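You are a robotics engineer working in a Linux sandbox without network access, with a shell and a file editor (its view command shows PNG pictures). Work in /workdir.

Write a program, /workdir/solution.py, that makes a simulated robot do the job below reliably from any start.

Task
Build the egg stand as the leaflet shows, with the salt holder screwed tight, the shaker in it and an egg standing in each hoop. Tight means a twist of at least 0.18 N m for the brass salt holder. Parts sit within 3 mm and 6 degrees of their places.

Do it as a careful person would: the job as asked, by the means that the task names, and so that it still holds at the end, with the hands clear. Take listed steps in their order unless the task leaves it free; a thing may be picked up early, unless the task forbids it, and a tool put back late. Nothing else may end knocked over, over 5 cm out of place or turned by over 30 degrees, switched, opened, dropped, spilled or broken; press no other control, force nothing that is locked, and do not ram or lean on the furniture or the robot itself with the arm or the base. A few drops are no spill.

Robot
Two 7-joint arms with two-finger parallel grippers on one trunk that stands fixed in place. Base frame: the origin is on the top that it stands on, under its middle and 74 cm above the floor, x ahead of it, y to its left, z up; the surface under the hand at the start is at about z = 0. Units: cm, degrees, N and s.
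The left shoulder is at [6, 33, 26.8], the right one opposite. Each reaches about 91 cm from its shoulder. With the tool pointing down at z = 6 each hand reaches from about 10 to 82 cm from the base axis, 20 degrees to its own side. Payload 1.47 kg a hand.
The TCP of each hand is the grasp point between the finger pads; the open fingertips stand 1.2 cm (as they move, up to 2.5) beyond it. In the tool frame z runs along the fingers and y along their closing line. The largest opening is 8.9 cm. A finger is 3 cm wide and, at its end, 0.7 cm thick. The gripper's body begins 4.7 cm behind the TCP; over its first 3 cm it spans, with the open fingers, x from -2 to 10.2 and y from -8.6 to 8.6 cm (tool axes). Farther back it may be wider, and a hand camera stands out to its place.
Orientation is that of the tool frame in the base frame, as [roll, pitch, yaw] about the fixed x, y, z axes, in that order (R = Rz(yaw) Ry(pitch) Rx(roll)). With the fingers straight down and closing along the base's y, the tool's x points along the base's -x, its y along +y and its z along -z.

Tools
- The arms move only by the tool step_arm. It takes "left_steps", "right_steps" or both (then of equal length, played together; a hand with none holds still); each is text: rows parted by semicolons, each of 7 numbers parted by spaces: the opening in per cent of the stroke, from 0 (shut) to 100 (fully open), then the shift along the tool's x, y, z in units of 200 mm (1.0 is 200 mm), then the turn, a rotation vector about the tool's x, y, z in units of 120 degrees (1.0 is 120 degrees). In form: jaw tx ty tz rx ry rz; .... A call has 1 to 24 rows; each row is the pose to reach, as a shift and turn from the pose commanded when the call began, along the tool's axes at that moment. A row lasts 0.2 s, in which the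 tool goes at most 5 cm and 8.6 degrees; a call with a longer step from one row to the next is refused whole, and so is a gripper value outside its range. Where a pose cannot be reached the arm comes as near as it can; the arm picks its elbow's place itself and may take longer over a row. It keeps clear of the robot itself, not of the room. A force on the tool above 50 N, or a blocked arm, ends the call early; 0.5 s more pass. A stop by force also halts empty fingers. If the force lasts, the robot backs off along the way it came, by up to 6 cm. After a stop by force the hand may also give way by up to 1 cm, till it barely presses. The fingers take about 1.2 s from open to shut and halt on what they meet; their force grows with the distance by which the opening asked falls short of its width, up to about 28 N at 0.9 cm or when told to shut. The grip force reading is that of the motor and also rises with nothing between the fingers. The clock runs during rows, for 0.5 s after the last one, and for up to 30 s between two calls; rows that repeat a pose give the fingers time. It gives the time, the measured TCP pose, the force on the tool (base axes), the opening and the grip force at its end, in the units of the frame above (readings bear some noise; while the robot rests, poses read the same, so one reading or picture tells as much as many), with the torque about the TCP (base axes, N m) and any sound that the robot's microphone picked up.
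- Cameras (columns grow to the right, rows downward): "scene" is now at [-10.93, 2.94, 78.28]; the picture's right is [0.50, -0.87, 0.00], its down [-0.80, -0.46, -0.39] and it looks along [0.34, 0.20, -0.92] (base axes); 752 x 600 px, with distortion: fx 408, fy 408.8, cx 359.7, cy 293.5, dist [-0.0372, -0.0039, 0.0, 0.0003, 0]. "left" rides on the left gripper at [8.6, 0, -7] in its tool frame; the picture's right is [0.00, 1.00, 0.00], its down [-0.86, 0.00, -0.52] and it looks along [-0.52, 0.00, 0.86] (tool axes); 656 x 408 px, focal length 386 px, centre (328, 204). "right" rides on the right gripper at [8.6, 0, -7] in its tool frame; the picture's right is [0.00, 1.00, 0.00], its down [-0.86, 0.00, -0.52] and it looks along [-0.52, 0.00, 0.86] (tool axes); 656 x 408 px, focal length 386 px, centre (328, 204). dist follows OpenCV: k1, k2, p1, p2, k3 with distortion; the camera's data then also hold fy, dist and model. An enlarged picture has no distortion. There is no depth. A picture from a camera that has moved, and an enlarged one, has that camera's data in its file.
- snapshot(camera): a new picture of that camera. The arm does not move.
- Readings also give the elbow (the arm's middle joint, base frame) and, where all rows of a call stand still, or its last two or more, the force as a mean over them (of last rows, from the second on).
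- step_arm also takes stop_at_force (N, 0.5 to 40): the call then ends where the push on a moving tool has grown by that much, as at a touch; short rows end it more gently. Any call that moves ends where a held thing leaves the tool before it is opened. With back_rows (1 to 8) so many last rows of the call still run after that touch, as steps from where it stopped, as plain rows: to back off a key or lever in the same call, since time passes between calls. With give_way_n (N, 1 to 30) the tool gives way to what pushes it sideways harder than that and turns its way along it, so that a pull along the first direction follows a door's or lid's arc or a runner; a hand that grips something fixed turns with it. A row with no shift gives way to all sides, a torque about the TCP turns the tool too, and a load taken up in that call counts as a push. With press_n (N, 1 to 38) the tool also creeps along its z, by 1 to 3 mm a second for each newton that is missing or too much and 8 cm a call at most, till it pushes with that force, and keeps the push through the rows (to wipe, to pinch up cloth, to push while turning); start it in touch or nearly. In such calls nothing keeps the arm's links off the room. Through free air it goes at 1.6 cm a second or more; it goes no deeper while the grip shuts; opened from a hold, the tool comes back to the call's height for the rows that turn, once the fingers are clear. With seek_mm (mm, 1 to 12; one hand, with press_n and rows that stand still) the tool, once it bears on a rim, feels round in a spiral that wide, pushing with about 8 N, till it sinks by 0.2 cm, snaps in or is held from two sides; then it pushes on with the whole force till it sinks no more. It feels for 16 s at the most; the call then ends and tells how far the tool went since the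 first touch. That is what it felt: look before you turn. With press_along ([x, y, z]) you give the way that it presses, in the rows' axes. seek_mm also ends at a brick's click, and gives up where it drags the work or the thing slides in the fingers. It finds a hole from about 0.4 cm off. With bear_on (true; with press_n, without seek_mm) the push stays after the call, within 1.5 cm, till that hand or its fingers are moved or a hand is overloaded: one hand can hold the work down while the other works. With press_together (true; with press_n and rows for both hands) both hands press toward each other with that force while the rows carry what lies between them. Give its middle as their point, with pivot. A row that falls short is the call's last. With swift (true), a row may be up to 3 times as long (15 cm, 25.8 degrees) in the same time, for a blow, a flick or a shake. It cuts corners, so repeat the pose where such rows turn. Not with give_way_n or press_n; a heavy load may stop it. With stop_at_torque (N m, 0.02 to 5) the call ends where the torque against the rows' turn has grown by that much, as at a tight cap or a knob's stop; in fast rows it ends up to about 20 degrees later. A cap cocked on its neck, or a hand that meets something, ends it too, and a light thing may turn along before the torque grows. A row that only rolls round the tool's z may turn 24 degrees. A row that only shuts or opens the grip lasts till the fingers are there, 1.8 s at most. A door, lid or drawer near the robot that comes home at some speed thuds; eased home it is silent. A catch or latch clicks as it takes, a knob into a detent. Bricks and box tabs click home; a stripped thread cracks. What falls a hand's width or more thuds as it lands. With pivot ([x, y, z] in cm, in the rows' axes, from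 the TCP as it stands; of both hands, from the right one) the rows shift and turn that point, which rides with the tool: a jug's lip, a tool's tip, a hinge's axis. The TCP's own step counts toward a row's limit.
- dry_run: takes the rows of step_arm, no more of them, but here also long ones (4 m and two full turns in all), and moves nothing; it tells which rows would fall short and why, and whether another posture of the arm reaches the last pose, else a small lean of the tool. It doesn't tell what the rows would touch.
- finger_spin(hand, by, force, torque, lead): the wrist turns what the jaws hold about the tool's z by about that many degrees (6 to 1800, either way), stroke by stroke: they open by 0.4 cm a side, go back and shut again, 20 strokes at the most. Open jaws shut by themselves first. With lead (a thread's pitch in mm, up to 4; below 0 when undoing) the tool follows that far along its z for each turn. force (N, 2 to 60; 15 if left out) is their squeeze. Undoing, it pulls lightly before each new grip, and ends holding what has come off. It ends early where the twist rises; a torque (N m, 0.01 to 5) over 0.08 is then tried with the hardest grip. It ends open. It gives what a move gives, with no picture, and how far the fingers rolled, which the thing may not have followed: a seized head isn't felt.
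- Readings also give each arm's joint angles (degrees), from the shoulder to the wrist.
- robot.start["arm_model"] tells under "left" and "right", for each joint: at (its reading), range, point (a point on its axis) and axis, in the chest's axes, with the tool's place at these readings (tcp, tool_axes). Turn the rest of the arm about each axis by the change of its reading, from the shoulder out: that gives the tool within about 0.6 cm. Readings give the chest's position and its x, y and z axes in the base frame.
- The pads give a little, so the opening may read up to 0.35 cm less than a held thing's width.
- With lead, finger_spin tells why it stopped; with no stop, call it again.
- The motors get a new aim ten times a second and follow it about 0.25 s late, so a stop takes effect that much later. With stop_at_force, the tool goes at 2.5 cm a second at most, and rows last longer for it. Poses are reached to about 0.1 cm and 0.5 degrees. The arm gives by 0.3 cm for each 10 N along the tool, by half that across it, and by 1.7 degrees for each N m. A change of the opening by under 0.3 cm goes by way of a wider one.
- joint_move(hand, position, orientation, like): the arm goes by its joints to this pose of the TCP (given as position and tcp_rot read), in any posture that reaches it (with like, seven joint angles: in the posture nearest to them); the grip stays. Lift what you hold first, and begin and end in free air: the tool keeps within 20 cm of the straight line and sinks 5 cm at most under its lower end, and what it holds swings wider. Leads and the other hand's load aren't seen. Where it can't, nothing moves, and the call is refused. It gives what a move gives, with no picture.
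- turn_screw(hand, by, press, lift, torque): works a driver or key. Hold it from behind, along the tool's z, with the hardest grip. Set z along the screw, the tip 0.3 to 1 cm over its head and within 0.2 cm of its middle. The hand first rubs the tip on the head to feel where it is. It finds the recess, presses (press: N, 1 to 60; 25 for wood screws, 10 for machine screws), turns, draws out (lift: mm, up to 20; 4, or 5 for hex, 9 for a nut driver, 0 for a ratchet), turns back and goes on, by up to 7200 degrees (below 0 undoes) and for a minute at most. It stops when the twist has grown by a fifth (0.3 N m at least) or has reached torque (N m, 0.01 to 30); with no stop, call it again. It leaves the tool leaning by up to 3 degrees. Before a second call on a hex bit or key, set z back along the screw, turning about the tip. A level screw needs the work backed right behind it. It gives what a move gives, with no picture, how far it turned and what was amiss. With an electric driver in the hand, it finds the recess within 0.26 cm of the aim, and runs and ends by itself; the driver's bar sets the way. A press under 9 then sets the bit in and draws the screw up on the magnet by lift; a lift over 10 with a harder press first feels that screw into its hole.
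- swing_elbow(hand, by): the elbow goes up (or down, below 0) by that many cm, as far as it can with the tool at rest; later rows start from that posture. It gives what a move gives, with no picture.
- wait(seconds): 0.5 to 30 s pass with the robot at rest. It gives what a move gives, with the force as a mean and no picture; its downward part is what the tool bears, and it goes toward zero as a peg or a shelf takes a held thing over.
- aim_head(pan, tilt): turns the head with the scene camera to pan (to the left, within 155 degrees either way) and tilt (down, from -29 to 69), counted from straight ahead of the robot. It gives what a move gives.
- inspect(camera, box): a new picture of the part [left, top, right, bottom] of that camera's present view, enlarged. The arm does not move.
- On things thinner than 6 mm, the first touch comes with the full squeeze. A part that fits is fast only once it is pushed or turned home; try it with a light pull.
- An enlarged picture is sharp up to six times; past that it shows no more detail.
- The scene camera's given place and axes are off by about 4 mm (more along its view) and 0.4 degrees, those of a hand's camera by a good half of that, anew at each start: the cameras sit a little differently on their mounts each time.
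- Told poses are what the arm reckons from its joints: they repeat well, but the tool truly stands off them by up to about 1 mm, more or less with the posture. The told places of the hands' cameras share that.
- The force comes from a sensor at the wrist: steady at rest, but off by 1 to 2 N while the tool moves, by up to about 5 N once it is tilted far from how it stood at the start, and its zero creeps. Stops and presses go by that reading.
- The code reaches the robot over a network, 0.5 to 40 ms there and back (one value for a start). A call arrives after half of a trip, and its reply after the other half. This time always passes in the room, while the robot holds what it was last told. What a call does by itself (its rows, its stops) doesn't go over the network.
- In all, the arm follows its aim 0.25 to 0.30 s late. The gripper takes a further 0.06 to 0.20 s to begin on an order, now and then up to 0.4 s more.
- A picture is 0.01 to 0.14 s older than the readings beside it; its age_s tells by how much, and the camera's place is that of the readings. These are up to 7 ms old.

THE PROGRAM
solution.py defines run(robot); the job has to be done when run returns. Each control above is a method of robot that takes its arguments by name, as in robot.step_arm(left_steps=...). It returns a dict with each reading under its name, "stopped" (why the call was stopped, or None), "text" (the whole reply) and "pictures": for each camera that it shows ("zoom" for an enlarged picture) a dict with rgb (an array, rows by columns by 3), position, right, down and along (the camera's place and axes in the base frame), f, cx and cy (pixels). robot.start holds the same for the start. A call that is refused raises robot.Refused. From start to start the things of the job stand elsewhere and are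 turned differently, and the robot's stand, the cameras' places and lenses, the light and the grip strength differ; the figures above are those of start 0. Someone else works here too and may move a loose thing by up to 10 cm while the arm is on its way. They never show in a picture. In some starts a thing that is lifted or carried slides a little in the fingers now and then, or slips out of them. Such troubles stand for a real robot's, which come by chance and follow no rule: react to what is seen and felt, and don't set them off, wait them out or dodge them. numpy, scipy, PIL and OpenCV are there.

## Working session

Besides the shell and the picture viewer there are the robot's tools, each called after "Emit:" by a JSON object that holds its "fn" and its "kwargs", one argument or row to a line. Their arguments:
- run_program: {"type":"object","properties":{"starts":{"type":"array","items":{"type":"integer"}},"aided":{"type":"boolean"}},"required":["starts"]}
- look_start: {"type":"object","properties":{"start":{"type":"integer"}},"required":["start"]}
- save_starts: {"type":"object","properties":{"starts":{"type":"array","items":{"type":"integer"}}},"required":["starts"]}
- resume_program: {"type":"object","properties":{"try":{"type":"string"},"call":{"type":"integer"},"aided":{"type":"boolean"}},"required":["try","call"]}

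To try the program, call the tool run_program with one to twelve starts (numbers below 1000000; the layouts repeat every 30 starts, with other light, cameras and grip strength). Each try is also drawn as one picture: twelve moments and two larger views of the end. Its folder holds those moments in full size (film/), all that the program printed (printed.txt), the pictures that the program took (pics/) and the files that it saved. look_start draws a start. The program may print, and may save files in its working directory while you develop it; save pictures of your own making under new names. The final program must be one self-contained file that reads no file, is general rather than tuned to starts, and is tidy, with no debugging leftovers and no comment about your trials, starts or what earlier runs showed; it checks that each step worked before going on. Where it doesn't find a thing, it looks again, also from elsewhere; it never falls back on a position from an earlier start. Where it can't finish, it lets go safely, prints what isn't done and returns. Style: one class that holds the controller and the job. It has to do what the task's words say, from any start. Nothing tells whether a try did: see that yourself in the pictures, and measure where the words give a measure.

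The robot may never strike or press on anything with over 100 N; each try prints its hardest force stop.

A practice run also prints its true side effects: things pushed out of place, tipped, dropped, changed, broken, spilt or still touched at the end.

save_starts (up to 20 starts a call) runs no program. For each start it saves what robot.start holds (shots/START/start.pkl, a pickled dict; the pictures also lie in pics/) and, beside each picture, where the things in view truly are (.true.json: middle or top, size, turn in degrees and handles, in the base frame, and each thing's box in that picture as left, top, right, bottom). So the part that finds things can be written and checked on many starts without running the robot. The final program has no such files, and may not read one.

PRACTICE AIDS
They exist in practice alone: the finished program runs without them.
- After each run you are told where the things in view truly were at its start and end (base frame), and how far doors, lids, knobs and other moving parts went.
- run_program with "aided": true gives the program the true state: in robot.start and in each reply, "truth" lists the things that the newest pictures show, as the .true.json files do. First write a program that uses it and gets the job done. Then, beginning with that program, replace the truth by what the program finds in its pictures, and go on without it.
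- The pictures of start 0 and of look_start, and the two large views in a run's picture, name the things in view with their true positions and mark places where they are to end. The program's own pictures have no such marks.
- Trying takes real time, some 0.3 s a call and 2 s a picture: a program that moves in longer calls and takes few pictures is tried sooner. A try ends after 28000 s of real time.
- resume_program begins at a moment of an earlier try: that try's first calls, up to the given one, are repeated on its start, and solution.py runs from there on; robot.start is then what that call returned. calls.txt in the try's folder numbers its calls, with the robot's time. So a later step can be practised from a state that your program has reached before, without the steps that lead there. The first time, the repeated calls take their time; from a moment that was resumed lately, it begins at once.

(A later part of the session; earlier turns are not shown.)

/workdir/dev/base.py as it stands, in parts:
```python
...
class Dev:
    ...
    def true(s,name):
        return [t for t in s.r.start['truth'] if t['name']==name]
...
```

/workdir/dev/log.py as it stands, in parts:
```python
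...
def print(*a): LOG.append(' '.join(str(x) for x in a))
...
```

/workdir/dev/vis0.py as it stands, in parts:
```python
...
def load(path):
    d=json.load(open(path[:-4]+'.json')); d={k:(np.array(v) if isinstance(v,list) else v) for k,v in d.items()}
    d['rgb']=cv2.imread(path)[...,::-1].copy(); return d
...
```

```bash
cd /workdir; awk '/485 t918/{f=1} f' runs/028_start120/log.txt | grep -v "^   [0-9]* t[0-9]* \(step_arm\|wait\)" | grep -v "^grip" | cut -c1-200 | head -90; sed -n 1,102p src/b_shapes.py
```

```text
Setback: the egg does not go down.
CARRY [26.71  4.09  4.79]  tilt -34 yaw -192 call 498
stand foot [24.29  9.76  6.41] tilt 0.0 err [-0.01  0.16 -0.09] truetilt 0 yaw 53.1 True [('egg stand', 0, -87.0), ('egg carri', 0, 173.0)]
Setback: the egg does not go down.
CARRY [26.72  4.06  4.83]  tilt -34 yaw -222 call 532
stand foot [24.28  9.76  6.43] tilt 0.0 err [-0.02  0.16 -0.07] truetilt 0 yaw 53.3 True [('egg stand', 0, -87.0), ('egg carri', 0, 173.0)]
Setback: the egg does not go down.
CARRY [30.  -8.5  0. ] table tilt -34 yaw -191 call 566
PICK egg [29.99 -8.55  0.  ] left cost 2.4 tilt -15 yaw -225 q [ 58.  24.   0. 102.   4.  69.  11.] cpu 2.2 call 576
SIGHT refuted egg [29.99 -8.55  2.85] tilt 0.0 err [-1.51 -3.05  0.65] truetilt 87
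Setback: the egg is not where it was seen.
LOOK AGAIN [29.99 -8.55  2.85] call 579
stand foot [24.18  9.85  6.38] tilt 0.0 err [-0.12  0.25 -0.12] truetilt 0 yaw 53.4 True [('egg stand', 0, -87.0), ('egg carri', 0, 173.0)]
REVIEW-BAD 3 egg [18.01 10.63  7.79] tilt 1.6 err [-3.89 -4.67  0.09] truetilt 6 sup 0.49 score 0.29
REVIEW-BAD 3 egg [26.81  4.22  7.61] tilt 3.9 err [-3.59 -4.68 -0.09] truetilt 7 sup 0.43 score 0.01
noted egg 31,-5 0.88 t93 | egg 18,17 0.68 t93
PICK egg [30.93 -8.02  2.27] right cost 5.3 tilt 30 yaw 79 q [ 88.  24. -35. 110.   1.  77. 153.] cpu 2.5 call 585
STUDY egg [31.52 -5.26  2.15] tilt 86.1 err [ 0.02  0.24 -0.05] truetilt 87 score 0.77
PICK egg [30.93 -8.05  1.96] right cost 4.4 tilt 30 yaw 78 q [ 88.  24. -35. 110.   1.  78. 153.] cpu 2.8 call 592
sight True egg [31.38 -5.43  2.2 ] tilt 86.1 err [-0.12  0.07 -0.  ] truetilt 87 sup 0.99 score 0.92
CARRY [26.65  4.16  4.8 ]  tilt -56 yaw -232 call 612
stand foot [24.14  9.7   6.51] tilt 0.0 err [-0.16  0.1   0.01] truetilt 0 yaw 53.5 True [('egg stand', 0, -87.0), ('egg carri', 0, 173.0)]
stand foot [24.12  9.74  6.51] tilt 0.0 err [-0.18  0.14  0.01] truetilt 0 yaw 53.4 True [('egg stand', 0, -87.0), ('egg carri', 0, 173.0)]
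review 1 egg [26.56  4.03  7.81] tilt 0.7 err [-0.04  0.13  0.11] truetilt 7 sup 0.92 score 0.95
Setback: the egg can't be taken where it was seen.
LOOK AGAIN [18.37 17.25  2.11] call 624
628 REFUSED joint_move it found no way there; nothing moved [  77.  -10.    0.   99.    5.   99. -148.] [12.  5. 39.] from [72.8, -3.2, 3.5, 119.0, -0.7, 44.3, 1.8] [18.76, 18.82, 27.82]
634 REFUSED joint_move it found no way there; nothing moved [ 79.   8.   0.  93.  10.  79. -88.] [12. 19. 32.] from [45.5, 8.7, 34.9, 98.3, 2.1, 80.5, -122.3] [13.75, 15.33, 28.33]
635 REFUSED joint_move it found no way there; nothing moved [  70.   15.    0.   89.   16.   87. -127.] [17. 17. 28.] from [45.5, 8.7, 34.9, 98.3, 2.1, 80.5, -122.3] [13.75, 15.33, 28.33]
stand foot [24.25  9.72  6.37] tilt 0.0 err [-0.05  0.12 -0.13] truetilt 0 yaw 53.1 True [('egg stand', 0, -87.0), ('egg carri', 0, 173.0)]
REVIEW-BAD 3 egg [18.2  10.67  7.4 ] tilt 3.6 err [-3.7  -4.63 -0.3 ] truetilt 6 sup 0.38 score 0.00
noted egg 18,17 0.59 t93
Setback: the egg can't be taken where it was seen.
LOOK AGAIN [18.26 17.12  2.13] call 638
645 REFUSED joint_move it found no way there; nothing moved [ 72.  -0.   0. 114.  18.  54. -57.] [17. 19. 28.] from [66.9, -16.4, 2.5, 110.9, 16.9, 73.1, -53.8] [15.68, 10.7, 39.76]
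stand foot [24.21  9.72  6.36] tilt 0.0 err [-0.09  0.12 -0.14] truetilt 0 yaw 53.2 True [('egg stand', 0, -87.0), ('egg carri', 0, 173.0)]
REVIEW-BAD 3 egg [18.05 10.75  7.53] tilt 5.5 err [-3.85 -4.55 -0.17] truetilt 6 sup 0.37 score 0.00
noted 
stand foot [24.32  9.93  6.44] tilt 0.0 err [ 0.02  0.33 -0.06] truetilt 0 yaw 53.1 True [('egg stand', 0, -87.0), ('egg carri', 0, 173.0)]
noted egg 18,17 0.43 t93
Setback: the egg can't be taken where it was seen.
LOOK AGAIN [18.25 17.33  2.2 ] call 669
stand foot [24.32  9.85  6.38] tilt 0.0 err [ 0.02  0.25 -0.12] truetilt 0 yaw 53.2 True [('egg stand', 0, -87.0), ('egg carri', 0, 173.0)]
REVIEW-BAD 3 egg [18.24 10.73  7.78] tilt 2.8 err [-3.66 -4.57  0.08] truetilt 6 sup 0.37 score 0.00
noted 
stand foot [24.26  9.91  6.46] tilt 0.0 err [-0.04  0.31 -0.04] truetilt 0 yaw 53.2 True [('egg stand', 0, -87.0), ('egg carri', 0, 173.0)]
noted egg 18,17 0.36
PICK egg [17.75 17.33 -0.  ] right cost 10.3 tilt 0 yaw -202 q [ 77.  16.   0. 115.   0.  49.  99.] cpu 1.6 call 699
SIGHT refuted egg [17.75 17.33  2.85] tilt 0.0 err [-0.55  0.33  0.65] truetilt 90
Setback: the egg is not where it was seen.
LOOK AGAIN [17.75 17.33  2.85] call 704
stand foot [24.22  9.69  6.38] tilt 0.0 err [-0.08  0.09 -0.12] truetilt 0 yaw 53.3 True [('egg stand', 0, -87.0), ('egg carri', 0, 173.0)]
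REVIEW-BAD 3 egg [18.23 10.45  7.37] tilt 1.2 err [-3.67 -4.85 -0.33] truetilt 6 sup 0.35 score 0.01
noted 
stand foot [24.31  9.89  6.36] tilt 0.0 err [ 0.01  0.29 -0.14] truetilt 0 yaw 53.1 True [('egg stand', 0, -87.0), ('egg carri', 0, 173.0)]
noted 
stand foot [24.32  9.93  6.45] tilt 0.0 err [ 0.02  0.33 -0.05] truetilt 0 yaw 53.1 True [('egg stand', 0, -87.0), ('egg carri', 0, 173.0)]
noted 
Setback: the egg was not to be seen.
stand foot [24.29  9.89  6.41] tilt 0.0 err [-0.01  0.29 -0.09] truetilt 0 yaw 53.3 True [('egg stand', 0, -87.0), ('egg carri', 0, 173.0)]
noted 
Setback: the egg was not to be seen.
stand foot [24.27  9.9   6.4 ] tilt 0.0 err [-0.03  0.3  -0.1 ] truetilt 0 yaw 52.7 True [('egg stand', 0, -87.0), ('egg carri', 0, 173.0)]
noted 
Setback: the egg was not to be seen.
stand foot [24.3   9.92  6.41] tilt 0.0 err [-0.    0.32 -0.09] truetilt 0 yaw 53.3 True [('egg stand', 0, -87.0), ('egg carri', 0, 173.0)]
noted 
Setback: the egg was not to be seen.
stand foot [24.29  9.88  6.36] tilt 0.0 err [-0.01  0.28 -0.14] truetilt 0 yaw 53.2 True [('egg stand', 0, -87.0), ('egg carri', 0, 173.0)]
noted 
Setback: the egg was not to be seen.
stand foot [24.32  9.92  6.43] tilt 0.0 err [ 0.02  0.32 -0.07] truetilt 0 yaw 53.0 True [('egg stand', 0, -87.0), ('egg carri', 0, 173.0)]
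noted 
Setback: the egg was not to be seen.
stand foot [24.28  9.89  6.42] tilt 0.0 err [-0.02  0.29 -0.08] truetilt 0 yaw 53.3 True [('egg stand', 0, -87.0), ('egg carri', 0, 173.0)]
noted 
Setback: the egg was not to be seen.
Giving up: the egg could not be fitted.
Not fitted: 1 x egg.
end t 1550.5 cpu 249.392090615


# ---------------------------------------------------------------- the parts' shapes

def lathe(profile, creases, at=(0.0, 0.0, 0.0)):
    """A turned body. The profile (radius, height) runs from its underside over the outside
    to its top; creases lists the corners that show as an edge from any side."""
    profile = np.array(profile, float)
    cell = 0.02
    solid = np.zeros((int(profile[:, 1].max() / cell) + 8, int(profile[:, 0].max() / cell) + 8), np.uint8)
    cv2.fillPoly(solid, [np.round(profile / cell).astype(np.int32) + [0, 3]], 1)
    solid = cv2.erode(solid, np.ones((3, 3), np.uint8))
    return Record(profile=profile, creases=list(creases), solid=solid > 0, cell=cell, at=np.array(at, float),
                  extent=float(np.hypot(2 * profile[:, 0].max(), profile[:, 1].max())))


def stem_body(h):
    return lathe([(0.44, 0.1), (0.54, 0), (1.2, 0), (1.2, 0.3), (1.05, 0.65), (1.05, h - 0.65), (1.2, h - 0.3),
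                  (1.2, h), (0.54, h), (0.44, h - 0.1), (0.44, h - 0.2)], creases=(0, 2, 7, 9))


def egg_body():
    t = np.linspace(0.0, math.pi, 41)
    radius = 2.2 * np.sin(t) * (1 + 0.075 * np.cos(t))
    return lathe(np.stack([radius, 2.85 * (1 - np.cos(t))], 1), creases=())


ROD_TOP = 12.87
HOOP_CIRCLE, HOOP_INNER, HOOP_OUTER, HOOP_HEIGHT = 6.2, 1.725, 2.255, 0.4
HOOP_PLACES = HOOP_CIRCLE * heading(np.arange(6) * 60.0)
HOOPS = [lathe([(HOOP_INNER, 0), (HOOP_OUTER, 0), (HOOP_OUTER, HOOP_HEIGHT), (HOOP_INNER, HOOP_HEIGHT)],
               creases=(2, 3), at=place) for place in HOOP_PLACES]

# A part's frame has its origin in the middle of its underside and z along its axis.
PARTS = {
    "foot": Record(radius=6.75, height=ROD_TOP, bodies=[
        lathe([(0, 0), (6.75, 0), (6.75, 0.6), (1.2, 2.1), (0, 2.1)], creases=(2,)),
        lathe([(0, 2.1), (0.4, 2.1), (0.4, 12.7), (0.3, ROD_TOP), (0, ROD_TOP)], creases=(3,))]),
    "brass stem": Record(radius=1.2, height=3.4, bodies=[stem_body(3.4)]),
    "carrier": Record(radius=8.45, height=1.8, bodies=HOOPS + [
        lathe([(0.44, 0), (1.3, 0), (1.3, 1.8), (0.54, 1.8), (0.44, 1.7), (0.44, 1.6)], creases=(2, 4))]),
    "black stem": Record(radius=1.2, height=4.6, bodies=[stem_body(4.6)]),
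    "holder": Record(radius=2.05, height=3.6, bodies=[
        lathe([(0.4, 0), (1.1, 0), (1.1, 1.4), (2.05, 1.4), (2.05, 3.6), (1.845, 3.6), (1.845, 1.7), (0, 1.7),
               (0, 1.0), (0.4, 1.0)], creases=(0, 1, 3, 4, 5))]),
    "shaker": Record(radius=1.6, height=6.3, bodies=[
        lathe([(0, 0), (1.5, 0), (1.6, 0.15), (1.6, 4.4), (1.48, 4.77), (1.48, 5.58), (0.7, 6.28), (0, 6.28)],
              creases=(1, 4, 5))]),
    "egg": Record(radius=2.2, height=5.7, bodies=[egg_body()]),
}


def is_inside(body, points):
    points = points - body.at
    row = np.round(points[..., 2] / body.cell).astype(int) + 3
    col = np.round(np.hypot(points[..., 0], points[..., 1]) / body.cell).astype(int)
    return body.solid[row.clip(0, body.solid.shape[0] - 1), col.clip(0, body.solid.shape[1] - 1)]


def body_edges(body, eye, gap):
    """Points about gap apart on the outline and creases of a body, with the edges' directions."""
    eye = eye - body.at
    far, facing = max(math.hypot(eye[0], eye[1]), 1e-6), math.atan2(eye[1], eye[0])
    r, h = body.profile.T
    dr, dh = np.diff(r), np.diff(h)
    points, along = [], []
    for i in np.flatnonzero(r > 0.05):
        phi = np.linspace(0, 2 * math.pi, max(12, int(2 * math.pi * r[i] / gap)), endpoint=False)
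        if i not in body.creases:
            if not 0 < i < len(r) - 1:
                continue
            lit = [dh[k] * (far * np.cos(phi - facing) - r[i]) - dr[k] * (eye[2] - h[i]) > 0 for k in (i - 1, i)]
            phi = phi[lit[0] != lit[1]]
        points.append(np.stack([r[i] * np.cos(phi), r[i] * np.sin(phi), np.full(len(phi), h[i])], 1))
        along.append(np.stack([-np.sin(phi), np.cos(phi), np.zeros(len(phi))], 1))
        if i not in body.creases and not body.creases:
            normal = np.stack([np.cos(phi) * (dh[i - 1] + dh[i]), np.sin(phi) * (dh[i - 1] + dh[i]),
                               np.full(len(phi), -dr[i - 1] - dr[i])], 1)
            along[-1] = unit(np.cross(normal, points[-1] - eye))
    for i in np.flatnonzero(np.abs(dh) > 1e-6):
        cosine = (r[i] + dr[i] / dh[i] * (eye[2] - h[i])) / far
        length = math.hypot(dr[i], dh[i])
        if abs(cosine) < 1:
            count = max(1, round(length / gap))
            t = (np.arange(count) + 0.5) / count
            for phi in facing + np.array([1, -1]) * math.acos(cosine):
                out = np.array([math.cos(phi), math.sin(phi), 0.0])
                line = np.outer(r[i] + t * dr[i], out) + np.outer(h[i] + t * dh[i], UP)
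                points.append(line)
                along.append(unit(np.cross(out * dh[i] - UP * dr[i], line - eye)))
    return np.concatenate(points) + body.at, np.concatenate(along)


def part_edges(bodies, origin, axes, eye, gap):
    """The edges of a part that are in sight from eye: points and directions in the base frame."""
    eye = axes.T @ (eye - origin)
    found = [body_edges(body, eye, gap) for body in bodies]
    points, along = (np.concatenate(column) for column in zip(*found))
    reach = max(body.extent for body in bodies)
    rays = points[:, None] + unit(eye - points)[:, None] * np.geomspace(0.08, reach, 40)[:, None]
    clear = ~np.any([is_inside(body, rays).any(1) for body in bodies], 0)
    return origin + points[clear] @ axes.T, along[clear] @ axes.T
```

```bash
cd /workdir; sed -n 95,317p src/e_motion.py
```

```text
    return np.concatenate([balls, BODY_BALLS])


def placed(balls, tcp, tool):
    """Balls given in the tool frame, for each of many tool poses."""
    centres = tcp[:, None] + balls[:, :3] @ tool.transpose(0, 2, 1)
    return np.concatenate([centres, np.broadcast_to(balls[:, 3:], centres.shape[:2] + (1,))], -1)


def link_balls(points):
    """Balls that cover an arm from the shoulder (the first) to the wrist (the last)."""
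    shoulder, upper, elbow, wrist = (points[:, j] for j in (1, 2, 3, 5))
    chain = [(shoulder, 9.5), (0.6 * shoulder + 0.4 * upper, 7.0), (0.3 * shoulder + 0.7 * upper, 6.5), (elbow, 9.5)]
    chain += [(elbow + t * (wrist - elbow), 7.5) for t in (0.25, 0.5, 0.75)] + [(wrist, 7.0)]
    return np.stack([np.concatenate([p, np.full((len(p), 1), r)], 1) for p, r in chain], 1)


def gap_between(a, b):
    """Least distance between two sets of balls, for each pose."""
    apart = np.linalg.norm(a[:, :, None, :3] - b[:, None, :, :3], axis=-1)
    return (apart - a[:, :, None, 3] - b[:, None, :, 3]).min((1, 2))


# ---------------------------------------------------------------- what stands in the way

def column(place, radius, top, bottom=-5.0, rounding=0.0):
    return (place[0], place[1], radius, bottom, top, rounding)


def robot_columns():
    """The mast that carries the scene camera, and the arms' bases with the room that the robot keeps round them."""
    mast = [column((0.0, 0.0), 5.0, 4.8), column((0.0, 0.0), 4.6, 7.5), column((0.0, 0.0), 3.6, 12.0),
            column((5.0, 0.0), 3.2, 12.0, 9.0), column((6.8, 1.3), 1.7, 12.0, 9.0), column((6.8, -1.3), 1.7, 12.0, 9.0),
            column((-7.5, 0.0), 4.5, 14.0, 8.5)]
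    mast += [column((1.0 - 0.155 * z, 0.0), 3.2, z + 8, z) for z in range(12, 70, 8)]
    bases = [column(place + [x, 0, 0], *shape) for place in SHOULDERS
             for x, *shape in ((0.0, 6.4, 1.5), (-0.3, 6.4, 22.0), (1.7, 6.9, 12.8, -1.0, 6.9), (-7.0, 3.8, 8.0))]
    return mast + bases


def thing_columns(thing):
    part, z = PARTS[thing.kind], thing.origin[2]
    if thing.kind == "foot":
        steps = ((6.75, 1.0), (5.2, 1.6), (3.2, 2.2), (0.4, ROD_TOP))
        return [column(thing.origin, radius, z + top) for radius, top in steps]
    if thing.kind == "carrier":
        hoops = thing.origin + HOOP_PLACES @ thing.axes.T
        return [column(thing.origin, 1.3, z + part.height)] + [column(p, HOOP_OUTER, p[2] + HOOP_HEIGHT) for p in hoops]
    if thing.kind == "egg":
        return [column(p, r, p[2] + r, rounding=r) for *p, r in thing_balls(thing)]
    if tilt_of(thing) < 10.0:
        return [column(thing.origin, part.radius, z + part.height)]
    return [column(p, r, p[2] + r, rounding=r / 2) for *p, r in thing_balls(thing)]


def thing_balls(thing):
    """Balls that about cover a part."""
    part = PARTS[thing.kind]
    if thing.kind == "carrier":
        balls = [(*place, HOOP_OUTER) for place in HOOP_PLACES] + [(0, 0, 0.9, 1.6)]
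    elif thing.kind == "egg":
        balls = [(0, 0, 2.3, 2.25), (0, 0, 3.85, 1.85)]
    else:
        balls = [(0, 0, t * part.height, 1.1 * part.radius) for t in (0.2, 0.5, 0.8)]
    return placed(np.array(balls, float), thing.origin[None], thing.axes[None])[0]


def column_gap(balls, columns):
    """Least distance from the balls of each pose to upright, rounded cylinders."""
    least = np.full(len(balls), 99.0)
    low, high = (balls[..., :3] - balls[..., 3:]).min((0, 1)) - 4, (balls[..., :3] + balls[..., 3:]).max((0, 1)) + 4
    for x, y, radius, bottom, top, rounding in columns:
        if top < low[2] or not (low[0] - radius < x < high[0] + radius and low[1] - radius < y < high[1] + radius):
            continue
        out = np.hypot(balls[..., 0] - x, balls[..., 1] - y) - radius + rounding
        over = np.maximum(balls[..., 2] - top, bottom - balls[..., 2]) + rounding
        gap = np.hypot(out.clip(0), over.clip(0)) + np.minimum(np.maximum(out, over), 0) - rounding
        least = np.minimum(least, (gap - balls[..., 3]).min(1))
    return least


def leaflet_gap(balls, leaflet):
    """Least distance from the balls of each pose to the leaflet, a wedge behind its lower front edge."""
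    back, side, z = np.moveaxis((balls[..., :3] - leaflet.origin) @ leaflet.axes, -1, 0)
    face = (z * LEAFLET_LEAN - back * LEAFLET_HEIGHT) / math.hypot(LEAFLET_LEAN, LEAFLET_HEIGHT)
    section = np.maximum(np.maximum(face, -back), np.maximum(z - LEAFLET_HEIGHT, back - LEAFLET_DEPTH))
    beside = np.abs(side) - LEAFLET_WIDTH / 2
    gap = np.hypot(section.clip(0), beside.clip(0)) + np.minimum(np.maximum(section, beside), 0)
    return (gap - balls[..., 3]).min(1)


# ---------------------------------------------------------------- grips

# at: the grip's height on the part; width: the part's there; clear: how far the fingers stay above its
# underside; squeeze: by how much the opening asked falls short of the width.
GRIPS = {
    "brass stem": Record(at=2.2, width=2.4, clear=0.6, squeeze=0.8),
    "carrier": Record(at=1.4, width=2.6, clear=0.75, squeeze=1.0),
    "black stem": Record(at=3.0, width=2.4, clear=0.6, squeeze=0.8),
    "holder": Record(at=2.5, width=4.1, clear=1.3, squeeze=0.8),
    "shaker": Record(at=3.6, width=3.2, clear=2.4, squeeze=0.6),
    "egg": Record(at=2.65, width=4.4, clear=1.3, squeeze=0.45),
}
OVERLAP, PAD_HALF, RELEASE = 1.0, 1.6, 0.7
OPENINGS = ((1.6, 0.0), (0.8, 1.5))     # how much wider than a part the fingers may come in, and at what cost
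TILTS = (-30.0, -15.0, 0.0, 15.0, 30.0, 45.0, 60.0)
SHUT, SHOVE = 0.3, 7.0                  # the fingers' opening for a push, and how far a thing is pushed


def grip_frames(thing):
    """The tool frames in which the fingers can close on a thing."""
    axis = thing.axes[:, 2]
    yaws, tilts = bearing(axis) + np.arange(0.0, 360.0, 15.0), TILTS
    if thing.kind == "carrier":
        yaws, tilts = bearing(thing.axes[:, 0]) + np.arange(30.0, 360.0, 60.0), (-8.0, 0.0, 8.0)
    tools = tool_axes(*(a.ravel() for a in np.meshgrid(yaws, tilts)))
    return tools[np.abs(tools[:, :, 1] @ axis) < (0.4 if thing.kind == "egg" else 0.15)]


def grip_places(thing, tools):
    """The TCP for each tool frame that grips a thing."""
    grip, axis = GRIPS[thing.kind], thing.axes[:, 2]
    ends = thing.origin + grip.at * axis + OVERLAP * tools[:, :, 2]
    for way, least in ((axis, axis @ thing.origin + grip.clear), (UP, 0.25)):
        lowest = ends @ way - PAD_HALF * np.abs(tools[:, :, 0] @ way)
        ends = ends + (least - lowest).clip(0)[:, None] * way
    return ends - fingertip(grip.width) * tools[:, :, 2]


def approach_paths(tcps, tools, rise=6.5):
    """Ways in to grips: along the fingers, and the last bit straight down."""
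    near, back = tcps + 1.5 * UP, tools[:, :, 2] * (rise / np.minimum(tools[:, 2:, 2], -0.7))
    return np.stack([near + back, near + back * 2 / 3, near + back / 3, near, tcps], 1)


def shove_paths(thing, ways):
    """Paths on which the shut fingers push a thing along some ways: paths, tool frames and the number of each way."""
    index, yaws, tilts = (a.ravel() for a in np.meshgrid(np.arange(len(ways)), np.arange(0.0, 360.0, 30.0), TILTS))
    tools, ways, middle = tool_axes(bearing(ways[index]) + yaws, tilts), ways[index], middle_of(thing)
    ends, balls = middle + OVERLAP * tools[:, :, 2], thing_balls(thing)
    ends += (0.3 + PAD_HALF * np.abs(tools[:, 2, 0]) - ends[:, 2]).clip(0)[:, None] * UP
    behind = (balls[:, 3] - ways @ (balls[:, :3] - middle).T).max(1) + 2.0 + np.abs(np.sum(ways * tools[:, :, 0], 1))
    starts = ends - fingertip(SHUT) * tools[:, :, 2] - behind[:, None] * ways
    pushes = starts[:, None] + np.linspace(0.0, SHOVE + 1.0, 6)[1:, None] * ways[:, None]
    clear = gap_between(placed(hand_balls(SHUT), starts, tools), balls[None]) > 0.5
    return np.concatenate([approach_paths(starts, tools), pushes], 1)[clear], tools[clear], index[clear]


def in_frame(thing, origin, axes):
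    """A thing's pose as seen from a frame."""
    return Record(kind=thing.kind, origin=axes.T @ (thing.origin - origin), axes=axes.T @ thing.axes)


def from_frame(thing, origin, axes):
    return Record(kind=thing.kind, origin=origin + axes @ thing.origin, axes=axes @ thing.axes)


def fit_in_hand(view, held):
    """Fits a gripped thing to its hand's view; the poorer the fit, the wider the search for how it has slid."""
    bodies, frame = PARTS[held.kind].bodies, (view.tool, GRIPS[held.kind].at)
    pitch, spin = 0.5 if held.kind == "egg" else 2.0, 3.0 * (held.kind == "carrier")
    spins = np.outer(np.arange(-24.0, 25.0, 6.0) if spin else [0.0], held.axes[:, 2])
    rolls = np.outer([-16.0, -8.0, 0.0, 8.0, 16.0], view.tool[:, 0])
    pitches = np.outer([-22.0, -14.0, -7.0, 7.0, 14.0, 22.0], view.tool[:, 1])
    slides = np.array([[0.0, 0.0, 1.4], [1.0, 0.0, 0.7], [-1.0, 0.0, 0.7]]) @ view.tool.T

    def wider(fit, enough, margin, twists, shifts=(0.0,), roll=0.7):
        if fit[2] >= enough:
            return fit
        spread = [0.4, 0.15, 0.4, roll, pitch, spin]
        best = max((search_shape([view], bodies, held.origin + shift, held.axes, twists, 1.0, spread, *frame)
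                    for shift in shifts), key=lambda found: found[2])
        return best if best[2] > fit[2] + margin else fit

    fit = fit_shape([view], bodies, held.origin, held.axes, [0.2, 0.15, 0.15, 0.7, pitch, spin], 0.3, *frame)
    fit = wider(fit, 0.85, 0.03, spins)
    if held.kind == "egg":
        fit = wider(fit, 0.8, 0.2, rolls, roll=5.0)
    fit = wider(fit, 0.65, max(0.2, 0.65 - fit[2]), spins, slides)
    return wider(fit, 0.55, 0.2, pitches)


def aimed_shift(tcps, tools, target):
    """The level shift, of 5 cm at most, that brings a target to the middle of the hand camera's view."""
    eyes, along = tcps + tools @ CAMERA_PLACE, tools @ CAMERA_AXES[:, 2]
    shift = target - eyes - along * (target[2] - eyes[:, 2:]) / np.minimum(along[:, 2:], -0.1)
    return unit(shift * [1, 1, 0]) * np.minimum(flat_distance(shift, np.zeros(3)), 5.0)[:, None]


def upright_frames(held, yaw):
    """The tool frames that hold a gripped thing upright."""
    level = tool_axes(yaw)
    tool = shortest_turn(level @ held.axes[:, 2], UP) @ level
    return turn(np.arange(0.0, 360.0, 15.0)[:, None] * UP) @ tool


def steepness(held):
    """The angle between a gripped thing's axis and the way back along the fingers."""
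    return float(angle_between(held.axes[:, 2], -UP))


def can_stand(held):
    """Whether a gripped thing can be stood on the table with the hand clear of it."""
    return steepness(held) < 65.0


def bearing_frame(held, seat):
    """The frame on which a gripped thing will rest on a seat: its own, or on the table perhaps one on its side."""
    if seat.spot is not None or can_stand(held):
        return held
    up = unit(np.cross(held.axes[:, 2], np.cross(held.axes[:, 2], UP + [1e-3, 0.0, 0.0])))
    return Record(kind=held.kind, origin=middle_of(held) - PARTS[held.kind].radius * up, axes=shortest_turn(UP, up))


def on_rod(thing, stand):
    return flat_distance(thing.origin, stand.origin) < 0.8 and 1.5 < thing.origin[2] < ROD_TOP


def grip_suits(held):
    """Whether a part can go on the stand in this grip; the holder must lie along the axis that the wrist turns."""
    if held.kind == "holder":
        return steepness(held) < 3.5 and flat_distance(held.origin, np.zeros(3)) < 0.3
    return steepness(held) < 100.0
```

```bash
cd /workdir; awk '/485 t918/{f=1} f' runs/028_start120/log.txt | grep -v "wait" | cut -c1-150 | sed -n '1,75p'; ls runs/028_start120 runs/028_start120/pics | head -30
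```

```text
grip egg [26.79  3.99  8.33] tilt 0.3 err [-0.01  0.19  0.03] truetilt 1 moved [-0.    0.01 -0.  ] turned 0.1 True
   487 t919 step_arm l {'stop_at_force': 10.0} p[27.59, 3.79, 9.4] F[-0.5, 0.5, -0.6] M[-0.08, -0.07, 0.05] w4.44 g10.4 
   488 t920 step_arm l {'stop_at_force': 4.0} p[27.6, 3.79, 9.32] F[-0.8, 0.8, 0.6] M[-0.11, -0.06, 0.06] w4.44 g10.6 stopped in row 5 (left hand): th
grip egg [26.8   3.97  8.32] tilt 0.1 err [0.   0.17 0.02] truetilt 0 moved [0.01 0.   0.  ] turned 0.1 True
   491 t922 step_arm l {'stop_at_force': 10.0} p[27.6, 3.8, 9.37] F[-0.5, 0.5, -0.6] M[-0.09, -0.06, 0.06] w4.44 g10.3 
   492 t924 step_arm l {'stop_at_force': 4.5} p[27.62, 3.79, 9.28] F[-0.8, 0.8, 0.5] M[-0.11, -0.06, 0.06] w4.44 g10.1 stopped in row 5 (left hand): t
grip egg [26.81  3.96  8.32] tilt 0.1 err [0.01 0.16 0.02] truetilt 0 moved [-0.03 -0.   -0.02] turned 0.1 True
   495 t925 step_arm l {'stop_at_force': 10.0} p[27.58, 3.91, 9.38] F[-0.5, 0.7, -0.6] M[-0.1, -0.06, 0.07] w4.44 g10.9 
Setback: the egg does not go down.
   496 t926 step_arm l  p[27.51, 3.99, 15.34] F[-0.6, 0.6, -0.7] M[-0.09, -0.07, 0.06] w4.44 g10.6 
   497 t928 step_arm l  p[32.58, 4.79, 17.48] F[-0.7, 0.5, -0.6] M[-0.09, -0.09, 0.06] w4.44 g10.5 
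CARRY [26.71  4.09  4.79]  tilt -34 yaw -192 call 498
grip egg [31.21  2.38 14.2 ] tilt 0.3 err [-0.19  0.18 -0.1 ] truetilt 0 moved [-0.09  0.03  0.19] turned 0.2 True
stand foot [24.29  9.76  6.41] tilt 0.0 err [-0.01  0.16 -0.09] truetilt 0 yaw 53.1 True [('egg stand', 0, -87.0), ('egg carri', 0, 173.0)]
   501 t932 step_arm l {'stop_at_force': 6.0} p[27.48, 3.48, 15.45] F[-0.5, 0.5, -0.5] M[-0.09, -0.07, 0.02] w4.44 g10.6 
   502 t935 step_arm l {'stop_at_force': 5.0} p[27.53, 3.46, 10.19] F[-0.3, 0.3, -0.6] M[-0.07, -0.04, 0.02] w4.44 g10.5 
grip egg [26.68  4.08  9.14] tilt 0.3 err [-0.12  0.18 -0.06] truetilt 0 moved [-0.07 -0.04  0.02] turned 0.1 True
   504 t936 step_arm l {'stop_at_force': 5.0} p[27.51, 3.41, 10.12] F[-0.5, 0.4, -0.7] M[-0.07, -0.06, 0.02] w4.44 g10.7 
   506 t940 step_arm l {'stop_at_force': 2.0} p[27.61, 3.43, 9.3] F[-0.5, 0.6, 0.5] M[-0.12, -0.07, 0.03] w4.44 g10.4 stopped in row 12 (left hand): t
grip egg [26.74  4.04  8.24] tilt 0.4 err [-0.16  0.24 -0.06] truetilt 0 moved [-0.    0.02  0.02] turned 0.1 True
   509 t941 step_arm l {'stop_at_force': 10.0} p[27.59, 3.4, 9.38] F[-0.6, 0.4, -0.5] M[-0.07, -0.09, 0.0] w4.44 g10.3 
   510 t942 step_arm l {'stop_at_force': 2.5} p[27.63, 3.4, 9.33] F[-0.6, 0.7, 0.3] M[-0.1, -0.06, 0.02] w4.44 g10.8 stopped in row 3 (left hand): the
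grip egg [26.76  4.02  8.25] tilt 0.1 err [-0.24  0.22 -0.05] truetilt 1 moved [0.01 0.01 0.  ] turned 0.1 True
   513 t944 step_arm l {'stop_at_force': 10.0} p[27.52, 3.43, 9.4] F[-0.8, 0.3, -0.4] M[-0.07, -0.13, -0.01] w4.44 g10.7 
   514 t946 step_arm l {'stop_at_force': 3.0} p[27.53, 3.37, 9.31] F[-0.6, 0.3, 0.6] M[-0.12, -0.1, 0.03] w4.44 g9.7 stopped in row 5 (left hand): the
grip egg [26.65  4.03  8.26] tilt 0.0 err [-0.25  0.23 -0.04] truetilt 1 moved [-0.02 -0.04  0.01] turned 0.1 True
   517 t948 step_arm l {'stop_at_force': 10.0} p[27.63, 3.46, 9.4] F[-0.6, 0.4, -0.5] M[-0.08, -0.08, 0.02] w4.44 g10.3 
   518 t949 step_arm l {'stop_at_force': 3.5} p[27.65, 3.41, 9.32] F[-0.6, 0.7, 0.5] M[-0.11, -0.07, 0.03] w4.44 g10.2 stopped in row 4 (left hand): t
grip egg [26.8   4.04  8.26] tilt 0.1 err [-0.2   0.24 -0.04] truetilt 1 moved [ 0.03  0.02 -0.02] turned 0.1 True
   521 t952 step_arm l {'stop_at_force': 10.0} p[27.5, 3.48, 9.39] F[-0.4, 0.3, -0.5] M[-0.07, -0.06, 0.02] w4.44 g10.3 
   522 t953 step_arm l {'stop_at_force': 4.0} p[27.55, 3.38, 9.32] F[-0.5, 0.5, 0.5] M[-0.12, -0.07, 0.04] w4.44 g10.3 stopped in row 5 (left hand): t
grip egg [26.69  4.02  8.26] tilt 0.1 err [-0.21  0.22 -0.04] truetilt 1 moved [-0.01 -0.01  0.  ] turned 0.1 True
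   525 t955 step_arm l {'stop_at_force': 10.0} p[27.54, 3.46, 9.38] F[-0.4, 0.6, -0.7] M[-0.09, -0.05, 0.04] w4.44 g10.1 
   526 t956 step_arm l {'stop_at_force': 4.5} p[27.57, 3.39, 9.31] F[-0.5, 0.3, 0.4] M[-0.12, -0.08, 0.03] w4.44 g10.1 stopped in row 5 (left hand): t
grip egg [26.69  4.02  8.24] tilt 0.1 err [-0.21  0.22 -0.06] truetilt 1 moved [-0.    0.02  0.02] turned 0.1 True
   529 t958 step_arm l {'stop_at_force': 10.0} p[27.55, 3.41, 9.43] F[-0.4, 0.4, -0.8] M[-0.06, -0.04, 0.02] w4.44 g10.3 
Setback: the egg does not go down.
   530 t960 step_arm l  p[27.45, 3.5, 15.5] F[-0.4, 0.4, -0.5] M[-0.07, -0.05, 0.02] w4.44 g10.8 
   531 t961 step_arm l  p[31.98, 1.87, 17.3] F[-0.4, 0.4, -0.6] M[-0.08, -0.05, 0.02] w4.44 g10.2 
CARRY [26.72  4.06  4.83]  tilt -34 yaw -222 call 532
grip egg [29.96  0.09 14.37] tilt 0.1 err [-0.04  0.19 -0.03] truetilt 1 moved [ 0.05 -0.   -0.1 ] turned 0.2 True
stand foot [24.28  9.76  6.43] tilt 0.0 err [-0.02  0.16 -0.07] truetilt 0 yaw 53.3 True [('egg stand', 0, -87.0), ('egg carri', 0, 173.0)]
   535 t966 step_arm l {'stop_at_force': 6.0} p[27.09, 3.15, 15.36] F[-0.4, 0.5, -0.3] M[-0.09, -0.06, -0.01] w4.44 g10.7 
   536 t968 step_arm l {'stop_at_force': 5.0} p[27.09, 3.17, 10.08] F[-0.3, 0.4, -0.4] M[-0.09, -0.06, 0.0] w4.44 g10.2 
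grip egg [26.68  4.07  9.06] tilt 0.1 err [-0.02  0.27 -0.04] truetilt 1 moved [-0.02  0.03  0.  ] turned 0.0 True
   538 t969 step_arm l {'stop_at_force': 5.0} p[27.09, 3.16, 10.1] F[-0.3, 0.4, -0.4] M[-0.1, -0.06, 0.01] w4.44 g10.9 
   540 t973 step_arm l {'stop_at_force': 2.0} p[27.1, 3.14, 9.35] F[-0.3, 0.1, 0.5] M[-0.11, -0.03, -0.01] w4.44 g10.5 stopped in row 11 (left hand): 
grip egg [26.68  4.06  8.34] tilt 0.0 err [-0.02  0.26 -0.06] truetilt 1 moved [-0.02 -0.01  0.01] turned 0.1 True
   543 t975 step_arm l {'stop_at_force': 10.0} p[27.23, 3.1, 9.49] F[-0.3, 0.3, -0.5] M[-0.07, -0.05, 0.0] w4.44 g10.9 
   544 t976 step_arm l {'stop_at_force': 2.5} p[27.22, 3.06, 9.37] F[-0.5, -0.5, 0.0] M[-0.11, -0.05, -0.01] w4.44 g10.5 stopped in row 4 (left hand):
grip egg [26.83  3.99  8.33] tilt 0.1 err [ 0.03  0.19 -0.07] truetilt 1 moved [ 0.04 -0.01  0.01] turned 0.1 True
   547 t978 step_arm l {'stop_at_force': 10.0} p[27.0, 3.01, 9.48] F[-0.4, 0.4, -0.4] M[-0.09, -0.05, -0.01] w4.44 g10.6 
   548 t980 step_arm l {'stop_at_force': 3.0} p[27.01, 3.01, 9.31] F[-0.6, 0.6, 0.9] M[-0.1, -0.04, -0.01] w4.44 g10.9 stopped in row 4 (left hand): t
grip egg [26.59  3.95  8.29] tilt 0.2 err [-0.01  0.25 -0.01] truetilt 1 moved [-0.04  0.   -0.  ] turned 0.1 True
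   551 t982 step_arm l {'stop_at_force': 10.0} p[27.13, 3.08, 9.41] F[-0.4, 0.5, -0.5] M[-0.09, -0.05, 0.0] w4.44 g10.7 
   552 t983 step_arm l {'stop_at_force': 3.5} p[27.14, 2.98, 9.3] F[-0.6, 0.6, 0.8] M[-0.1, -0.05, -0.02] w4.44 g10.8 stopped in row 4 (left hand): th
grip egg [26.69  3.89  8.28] tilt 0.3 err [-0.11  0.29 -0.02] truetilt 0 moved [-0.03  0.05 -0.01] turned 0.1 True
   555 t985 step_arm l {'stop_at_force': 10.0} p[27.02, 3.03, 9.4] F[-0.4, 0.4, -0.4] M[-0.09, -0.06, 0.0] w4.44 g10.5 
   556 t987 step_arm l {'stop_at_force': 4.0} p[27.04, 2.99, 9.29] F[-0.7, 0.3, 0.8] M[-0.07, -0.06, -0.02] w4.44 g10.4 stopped in row 4 (left hand): 
grip egg [26.62  3.94  8.28] tilt 0.3 err [-0.08  0.24 -0.02] truetilt 1 moved [ 0.01 -0.07  0.01] turned 0.1 True
   559 t988 step_arm l {'stop_at_force': 10.0} p[27.04, 3.03, 9.39] F[-0.5, 0.4, -0.5] M[-0.09, -0.06, -0.01] w4.44 g10.3 
   560 t990 step_arm l {'stop_at_force': 4.5} p[27.05, 2.98, 9.31] F[-0.4, 0.5, 1.2] M[-0.12, -0.03, 0.0] w4.44 g10.0 stopped in row 5 (left hand): th
grip egg [26.59  4.    8.27] tilt 0.2 err [-0.01  0.2  -0.03] truetilt 1 moved [0.02 0.04 0.04] turned 0.1 True
   563 t992 step_arm l {'stop_at_force': 10.0} p[27.04, 2.98, 9.42] F[-0.3, 0.4, -0.6] M[-0.08, -0.04, 0.0] w4.44 g10.5 
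Setback: the egg does not go down.
   564 t993 step_arm l  p[27.14, 3.15, 15.31] F[-0.5, 0.1, -0.5] M[-0.05, -0.07, -0.04] w4.44 g10.8 
   565 t994 step_arm l  p[30.36, -0.84, 17.36] F[-0.6, 0.4, -0.6] M[-0.08, -0.08, -0.02] w4.44 g10.7 
CARRY [30.  -8.5  0. ] table tilt -34 yaw -191 call 566
grip egg [ 34.69 -10.25   9.87] tilt 0.1 err [-0.21  0.25 -0.13] truetilt 0 moved [ 0.01 -0.02  0.03] turned 0.1 True
   568 t999 step_arm l {'stop_at_force': 6.0} p[30.81, -9.11, 10.96] F[-0.2, 0.6, -0.4] M[-0.11, -0.04, 0.05] w4.41 g9.5 
   569 t1002 step_arm l {'stop_at_force': 5.0} p[30.87, -9.13, 5.42] F[-0.4, 0.5, -0.6] M[-0.1, -0.05, 0.03] w4.41 g9.2 
grip egg [30.15 -8.46  4.28] tilt 0.1 err [-0.05  0.24 -0.02] truetilt 5 moved [ 0.15 -0.07 -0.01] turned 0.2 True
   571 t1002 step_arm l {'stop_at_force': 5.0} p[30.71, -9.19, 5.5] F[-0.4, 0.4, -0.4] M[-0.09, -0.06, 0.02] w4.41 g9.6 
   573 t1008 step_arm l {'stop_at_force': 2.0} p[30.71, -9.22, 3.93] F[-0.4, 0.5, 0.7] M[-0.09, -0.05, 0.02] w4.41 g9.6 stopped in row 18 (left hand):
   574 t1009 step_arm l  p[30.71, -9.22, 3.93] F[-0.34, 0.47, 0.13] M[-0.1, -0.05, 0.03] w5.08 g0.1 
runs/028_start120:
calls.txt
film
film.png
log.txt
pics
printed.txt
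shots.pkl
solution.py

runs/028_start120/pics:
000_left.json
000_left.png
000_right.json
000_right.png
000_scene.json
000_scene.png
007_left.json
007_left.png
010_left.json
010_left.png
013_left.json
013_left.png
016_left.json
016_left.png
023_right.json
023_right.png
026_right.json
026_right.png
028_right.json
```

```bash
cd /workdir; cat > dev/eggstat.py <<'E'
import re,glob,sys,numpy as np
R=[]
for f in sorted(glob.glob('runs/0[12]*/log.txt')):
    if int(f[5:8])<19: continue
    L=open(f).read().split('\n'); tilt=None; pick=None
    for i,l in enumerate(L):
        if l.startswith('PICK egg'): pick=int(re.search(r'tilt (-?\d+)',l)[1])
        if l.startswith('sight') and ' egg ' in l: pt=float(re.search(r'tilt ([\d.]+)',l)[1])
        if l.startswith('CARRY') and 'None' not in l: tilt=int(re.search(r'tilt (-?\d+)',l)[1]); table='table' in l
        if l.startswith('grip egg'):
            m=np.array(re.search(r'egg \[(.*?)\]',l)[1].split(),float); e=re.search(r'err \[(.*?)\]',l); e=np.array(e[1].split(),float) if e else np.zeros(3)
            for k in range(i-1,0,-1):
                p=re.search(r' p\[(.*?)\]',L[k])
                if p: p0=np.array(p[1].split(','),float); break
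            last=(m,e,p0)
        if l.startswith('review 1 egg') or l.startswith('REVIEW-BAD 1 egg'):
            for k in range(i-1,0,-1):
                if 'stop_at_force' in L[k]: p1=np.array(re.search(r' p\[(.*?)\]',L[k])[1].split(','),float); break
            tt=re.search(r'truetilt (\d+)',l)
            m,e,p0=last
            R.append((tilt,pt,m[2]-e[2]+p1[2]-p0[2],p0[2]-m[2]+e[2],p1[2],int(tt[1]) if tt else -1))
R=np.array(R); np.set_printoptions(precision=2,suppress=True,linewidth=200)
print(len(R))
up=R[:,1]<20
for t in np.unique(np.round(R[up,0]/15)*15):
    s=up&(np.abs(R[:,0]-t)<7.5); print(t,s.sum(),'mid z at stop',np.percentile(R[s,2],[5,50,95,100]),'tcp-mid',np.percentile(R[s,3],[5,50,95]),'tilt',np.percentile(R[s,5],[50,90,100]))
print(R[~up])
E
python3 dev/eggstat.py
```

```text
262
-30.0 29 mid z at stop [7.68 7.73 7.84 7.88] tcp-mid [1.18 1.28 1.44] tilt [1. 3. 4.]
-15.0 93 mid z at stop [7.68 7.8  7.94 8.01] tcp-mid [1.04 1.12 1.46] tilt [1. 4. 6.]
15.0 101 mid z at stop [7.69 7.76 7.86 8.09] tcp-mid [1.06 1.13 1.45] tilt [1. 3. 5.]
30.0 12 mid z at stop [7.71 7.75 7.89 7.9 ] tcp-mid [1.23 1.3  1.53] tilt [1.5 3.  4. ]
45.0 11 mid z at stop [7.67 7.71 7.85 7.89] tcp-mid [1.2  1.26 1.46] tilt [1. 2. 2.]
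60.0 9 mid z at stop [7.68 7.71 7.8  7.84] tcp-mid [0.89 1.01 1.65] tilt [2.  3.2 4. ]
[[-56.    86.1    7.86   1.55   9.41   7.  ]
 [ 55.    40.5    7.78   1.11   8.89   2.  ]
 [-59.    88.8    7.82   0.84   8.66   4.  ]
 [-69.    84.3    7.91   0.7    8.61   5.  ]
 [-24.    41.     7.81   1.22   9.03   3.  ]
 [-56.    86.1    7.88   1.06   8.94   7.  ]
 [-56.    85.9    7.98   1.12   9.1    6.  ]]
```

```bash
cd /workdir; grep -n "review 1 egg.*truetilt [5-9]" runs/0[12]*/log.txt | cut -c1-170; awk '/^PICK egg \[30.93 -8.05/{f=1} f' runs/028_start120/log.txt | head -26 | cut -c1-170; python3 - <<'E'
import json,glob
for s in range(30):
    T=[]
    for f in glob.glob(f'/workdir/shots/{s}/pics/*.true.json'):
        d=json.load(open(f)); d=d if isinstance(d,list) else d.get('things',d)
        T+=[(t['name'][:10],t.get('tilt'),tuple(t.get('centre',[]))) for t in d if t.get('tilt',0) and t.get('tilt',0)>8 and 'leaflet' not in t['name']]
    if T: print(s,set(T))
E
```

```text
runs/016_start18/log.txt:361:review 1 egg [34.25  2.14  7.66] tilt 3.7 err [-0.15  0.04 -0.04] truetilt 5 sup 0.99 score 0.84
runs/016_start9/log.txt:388:review 1 egg [24.38  9.39  7.7 ] tilt 3.8 err [-0.12 -0.11 -0.  ] truetilt 5 sup 0.95 score 0.94
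runs/019_start142/log.txt:186:review 1 egg [ 40.08 -17.87   7.75] tilt 3.1 err [-0.02  0.03  0.05] truetilt 5 sup 0.89 score 0.57
runs/019_start155/log.txt:313:review 1 egg [38.31 -9.96  7.84] tilt 2.6 err [-0.09  0.04  0.14] truetilt 7 sup 0.87 score 0.92
runs/022_start210/log.txt:186:review 1 egg [27.85 15.09  7.58] tilt 1.9 err [-0.15 -0.01 -0.12] truetilt 5 sup 0.95 score 0.94
runs/022_start226/log.txt:284:review 1 egg [31.91  4.74  7.76] tilt 3.8 err [ 0.11 -0.06  0.06] truetilt 5 sup 0.98 score 0.85
runs/023_start258/log.txt:280:review 1 egg [38.38 -7.61  7.73] tilt 3.6 err [ 0.08 -0.01  0.03] truetilt 5 sup 0.98 score 0.95
runs/028_start120/log.txt:483:review 1 egg [26.56  4.03  7.81] tilt 0.7 err [-0.04  0.13  0.11] truetilt 7 sup 0.92 score 0.95
runs/028_start137/log.txt:395:review 1 egg [36.45 21.88  7.67] tilt 3.1 err [ 0.05 -0.22 -0.03] truetilt 6 sup 0.85 score 0.89
PICK egg [30.93 -8.05  1.96] right cost 4.4 tilt 30 yaw 78 q [ 88.  24. -35. 110.   1.  78. 153.] cpu 2.8 call 592
   597 t1055 step_arm r  p[21.0, -75.02, 39.99] F[0.26, 0.26, -0.37] M[-0.05, 0.07, -0.01] w5.95 g0.1 
sight True egg [31.38 -5.43  2.2 ] tilt 86.1 err [-0.12  0.07 -0.  ] truetilt 87 sup 0.99 score 0.92
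   605 t1066 step_arm r  p[32.39, -0.81, 11.32] F[0.8, 0.9, 0.6] M[-0.11, 0.11, -0.07] w5.95 g0.1 
   606 t1070 step_arm r {'stop_at_force': 5.0} p[31.62, -4.46, 4.82] F[0.8, 1.0, 0.3] M[-0.14, 0.12, -0.06] w5.95 g0.0 
   607 t1071 step_arm r {'stop_at_force': 5.0} p[31.63, -4.45, 3.41] F[0.9, 0.9, 0.1] M[-0.13, 0.13, -0.06] w5.95 g0.2 
   608 t1072 step_arm r  p[31.61, -4.49, 3.38] F[0.66, 0.93, 0.65] M[-0.13, 0.12, -0.06] w4.38 g8.3 
   609 t1073 step_arm r {'stop_at_force': 8.0} p[31.6, -4.57, 4.87] F[0.9, 0.9, 0.0] M[-0.1, 0.11, -0.07] w4.38 g8.6 
   610 t1074 step_arm r  p[31.61, -4.56, 4.87] F[1.0, 0.8, -0.1] M[-0.1, 0.12, -0.08] w4.38 g8.1 
   611 t1076 step_arm r  p[32.37, -0.79, 11.41] F[0.7, 1.0, -0.4] M[-0.14, 0.1, -0.04] w4.38 g8.0 
CARRY [26.65  4.16  4.8 ]  tilt -56 yaw -232 call 612
grip egg [29.64  0.46 14.44] tilt 0.1 err [-0.16  0.16  0.04] truetilt 4 moved [-0.22  0.    0.18] turned 0.1 True
stand foot [24.14  9.7   6.51] tilt 0.0 err [-0.16  0.1   0.01] truetilt 0 yaw 53.5 True [('egg stand', 0, -87.0), ('egg carri', 0, 173.0)]
   615 t1082 step_arm r {'stop_at_force': 6.0} p[27.55, 2.87, 15.33] F[0.7, -0.1, -0.5] M[-0.04, 0.07, 0.06] w4.38 g8.8 
   616 t1085 step_arm r {'stop_at_force': 5.0} p[27.47, 2.91, 10.06] F[1.1, 0.1, -1.1] M[0.01, 0.14, 0.11] w4.38 g8.2 
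grip egg [26.61  4.05  9.07] tilt 0.1 err [-0.19  0.25  0.07] truetilt 4 moved [-0.02 -0.04 -0.  ] turned 0.1 True
   618 t1086 step_arm r {'stop_at_force': 5.0} p[27.46, 2.91, 10.05] F[0.8, 0.4, -0.7] M[-0.05, 0.08, 0.1] w4.38 g8.7 
   619 t1087 wait r {'seconds': 0.5} p[27.46, 2.91, 10.06] F[0.78, 0.25, -0.76] M[-0.03, 0.1, 0.1] w4.38 g8.3 
   620 t1091 step_arm r {'stop_at_force': 2.0} p[27.46, 2.92, 8.94] F[-0.2, 1.4, 1.2] M[-0.02, 0.09, 0.08] w4.38 g8.4 stopped in row 17 (right hand): the force on the too
   621 t1092 step_arm r  p[27.49, 2.8, 8.92] F[0.35, 0.63, -0.02] M[-0.04, 0.07, 0.07] w5.04 g0.1 
   622 t1094 step_arm r  p[27.56, 2.89, 15.38] F[0.6, 0.1, -0.4] M[0.02, 0.11, 0.05] w5.04 g0.1 
   623 t1095 step_arm r  p[30.58, -0.55, 17.54] F[0.9, 0.3, 0.2] M[-0.05, 0.08, 0.1] w5.04 g0.1 
stand foot [24.12  9.74  6.51] tilt 0.0 err [-0.18  0.14  0.01] truetilt 0 yaw 53.4 True [('egg stand', 0, -87.0), ('egg carri', 0, 173.0)]
review 1 egg [26.56  4.03  7.81] tilt 0.7 err [-0.04  0.13  0.11] truetilt 7 sup 0.92 score 0.95
Setback: the egg can't be taken where it was seen.
LOOK AGAIN [18.37 17.25  2.11] call 624
5 {('boiled egg', 93, (57.8, 40.8, 2.2))}
7 {('boiled egg', 40, (35.7, 34.0, 3.0))}
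18 {('boiled egg', 85, (25.7, 9.9, 2.2))}
```

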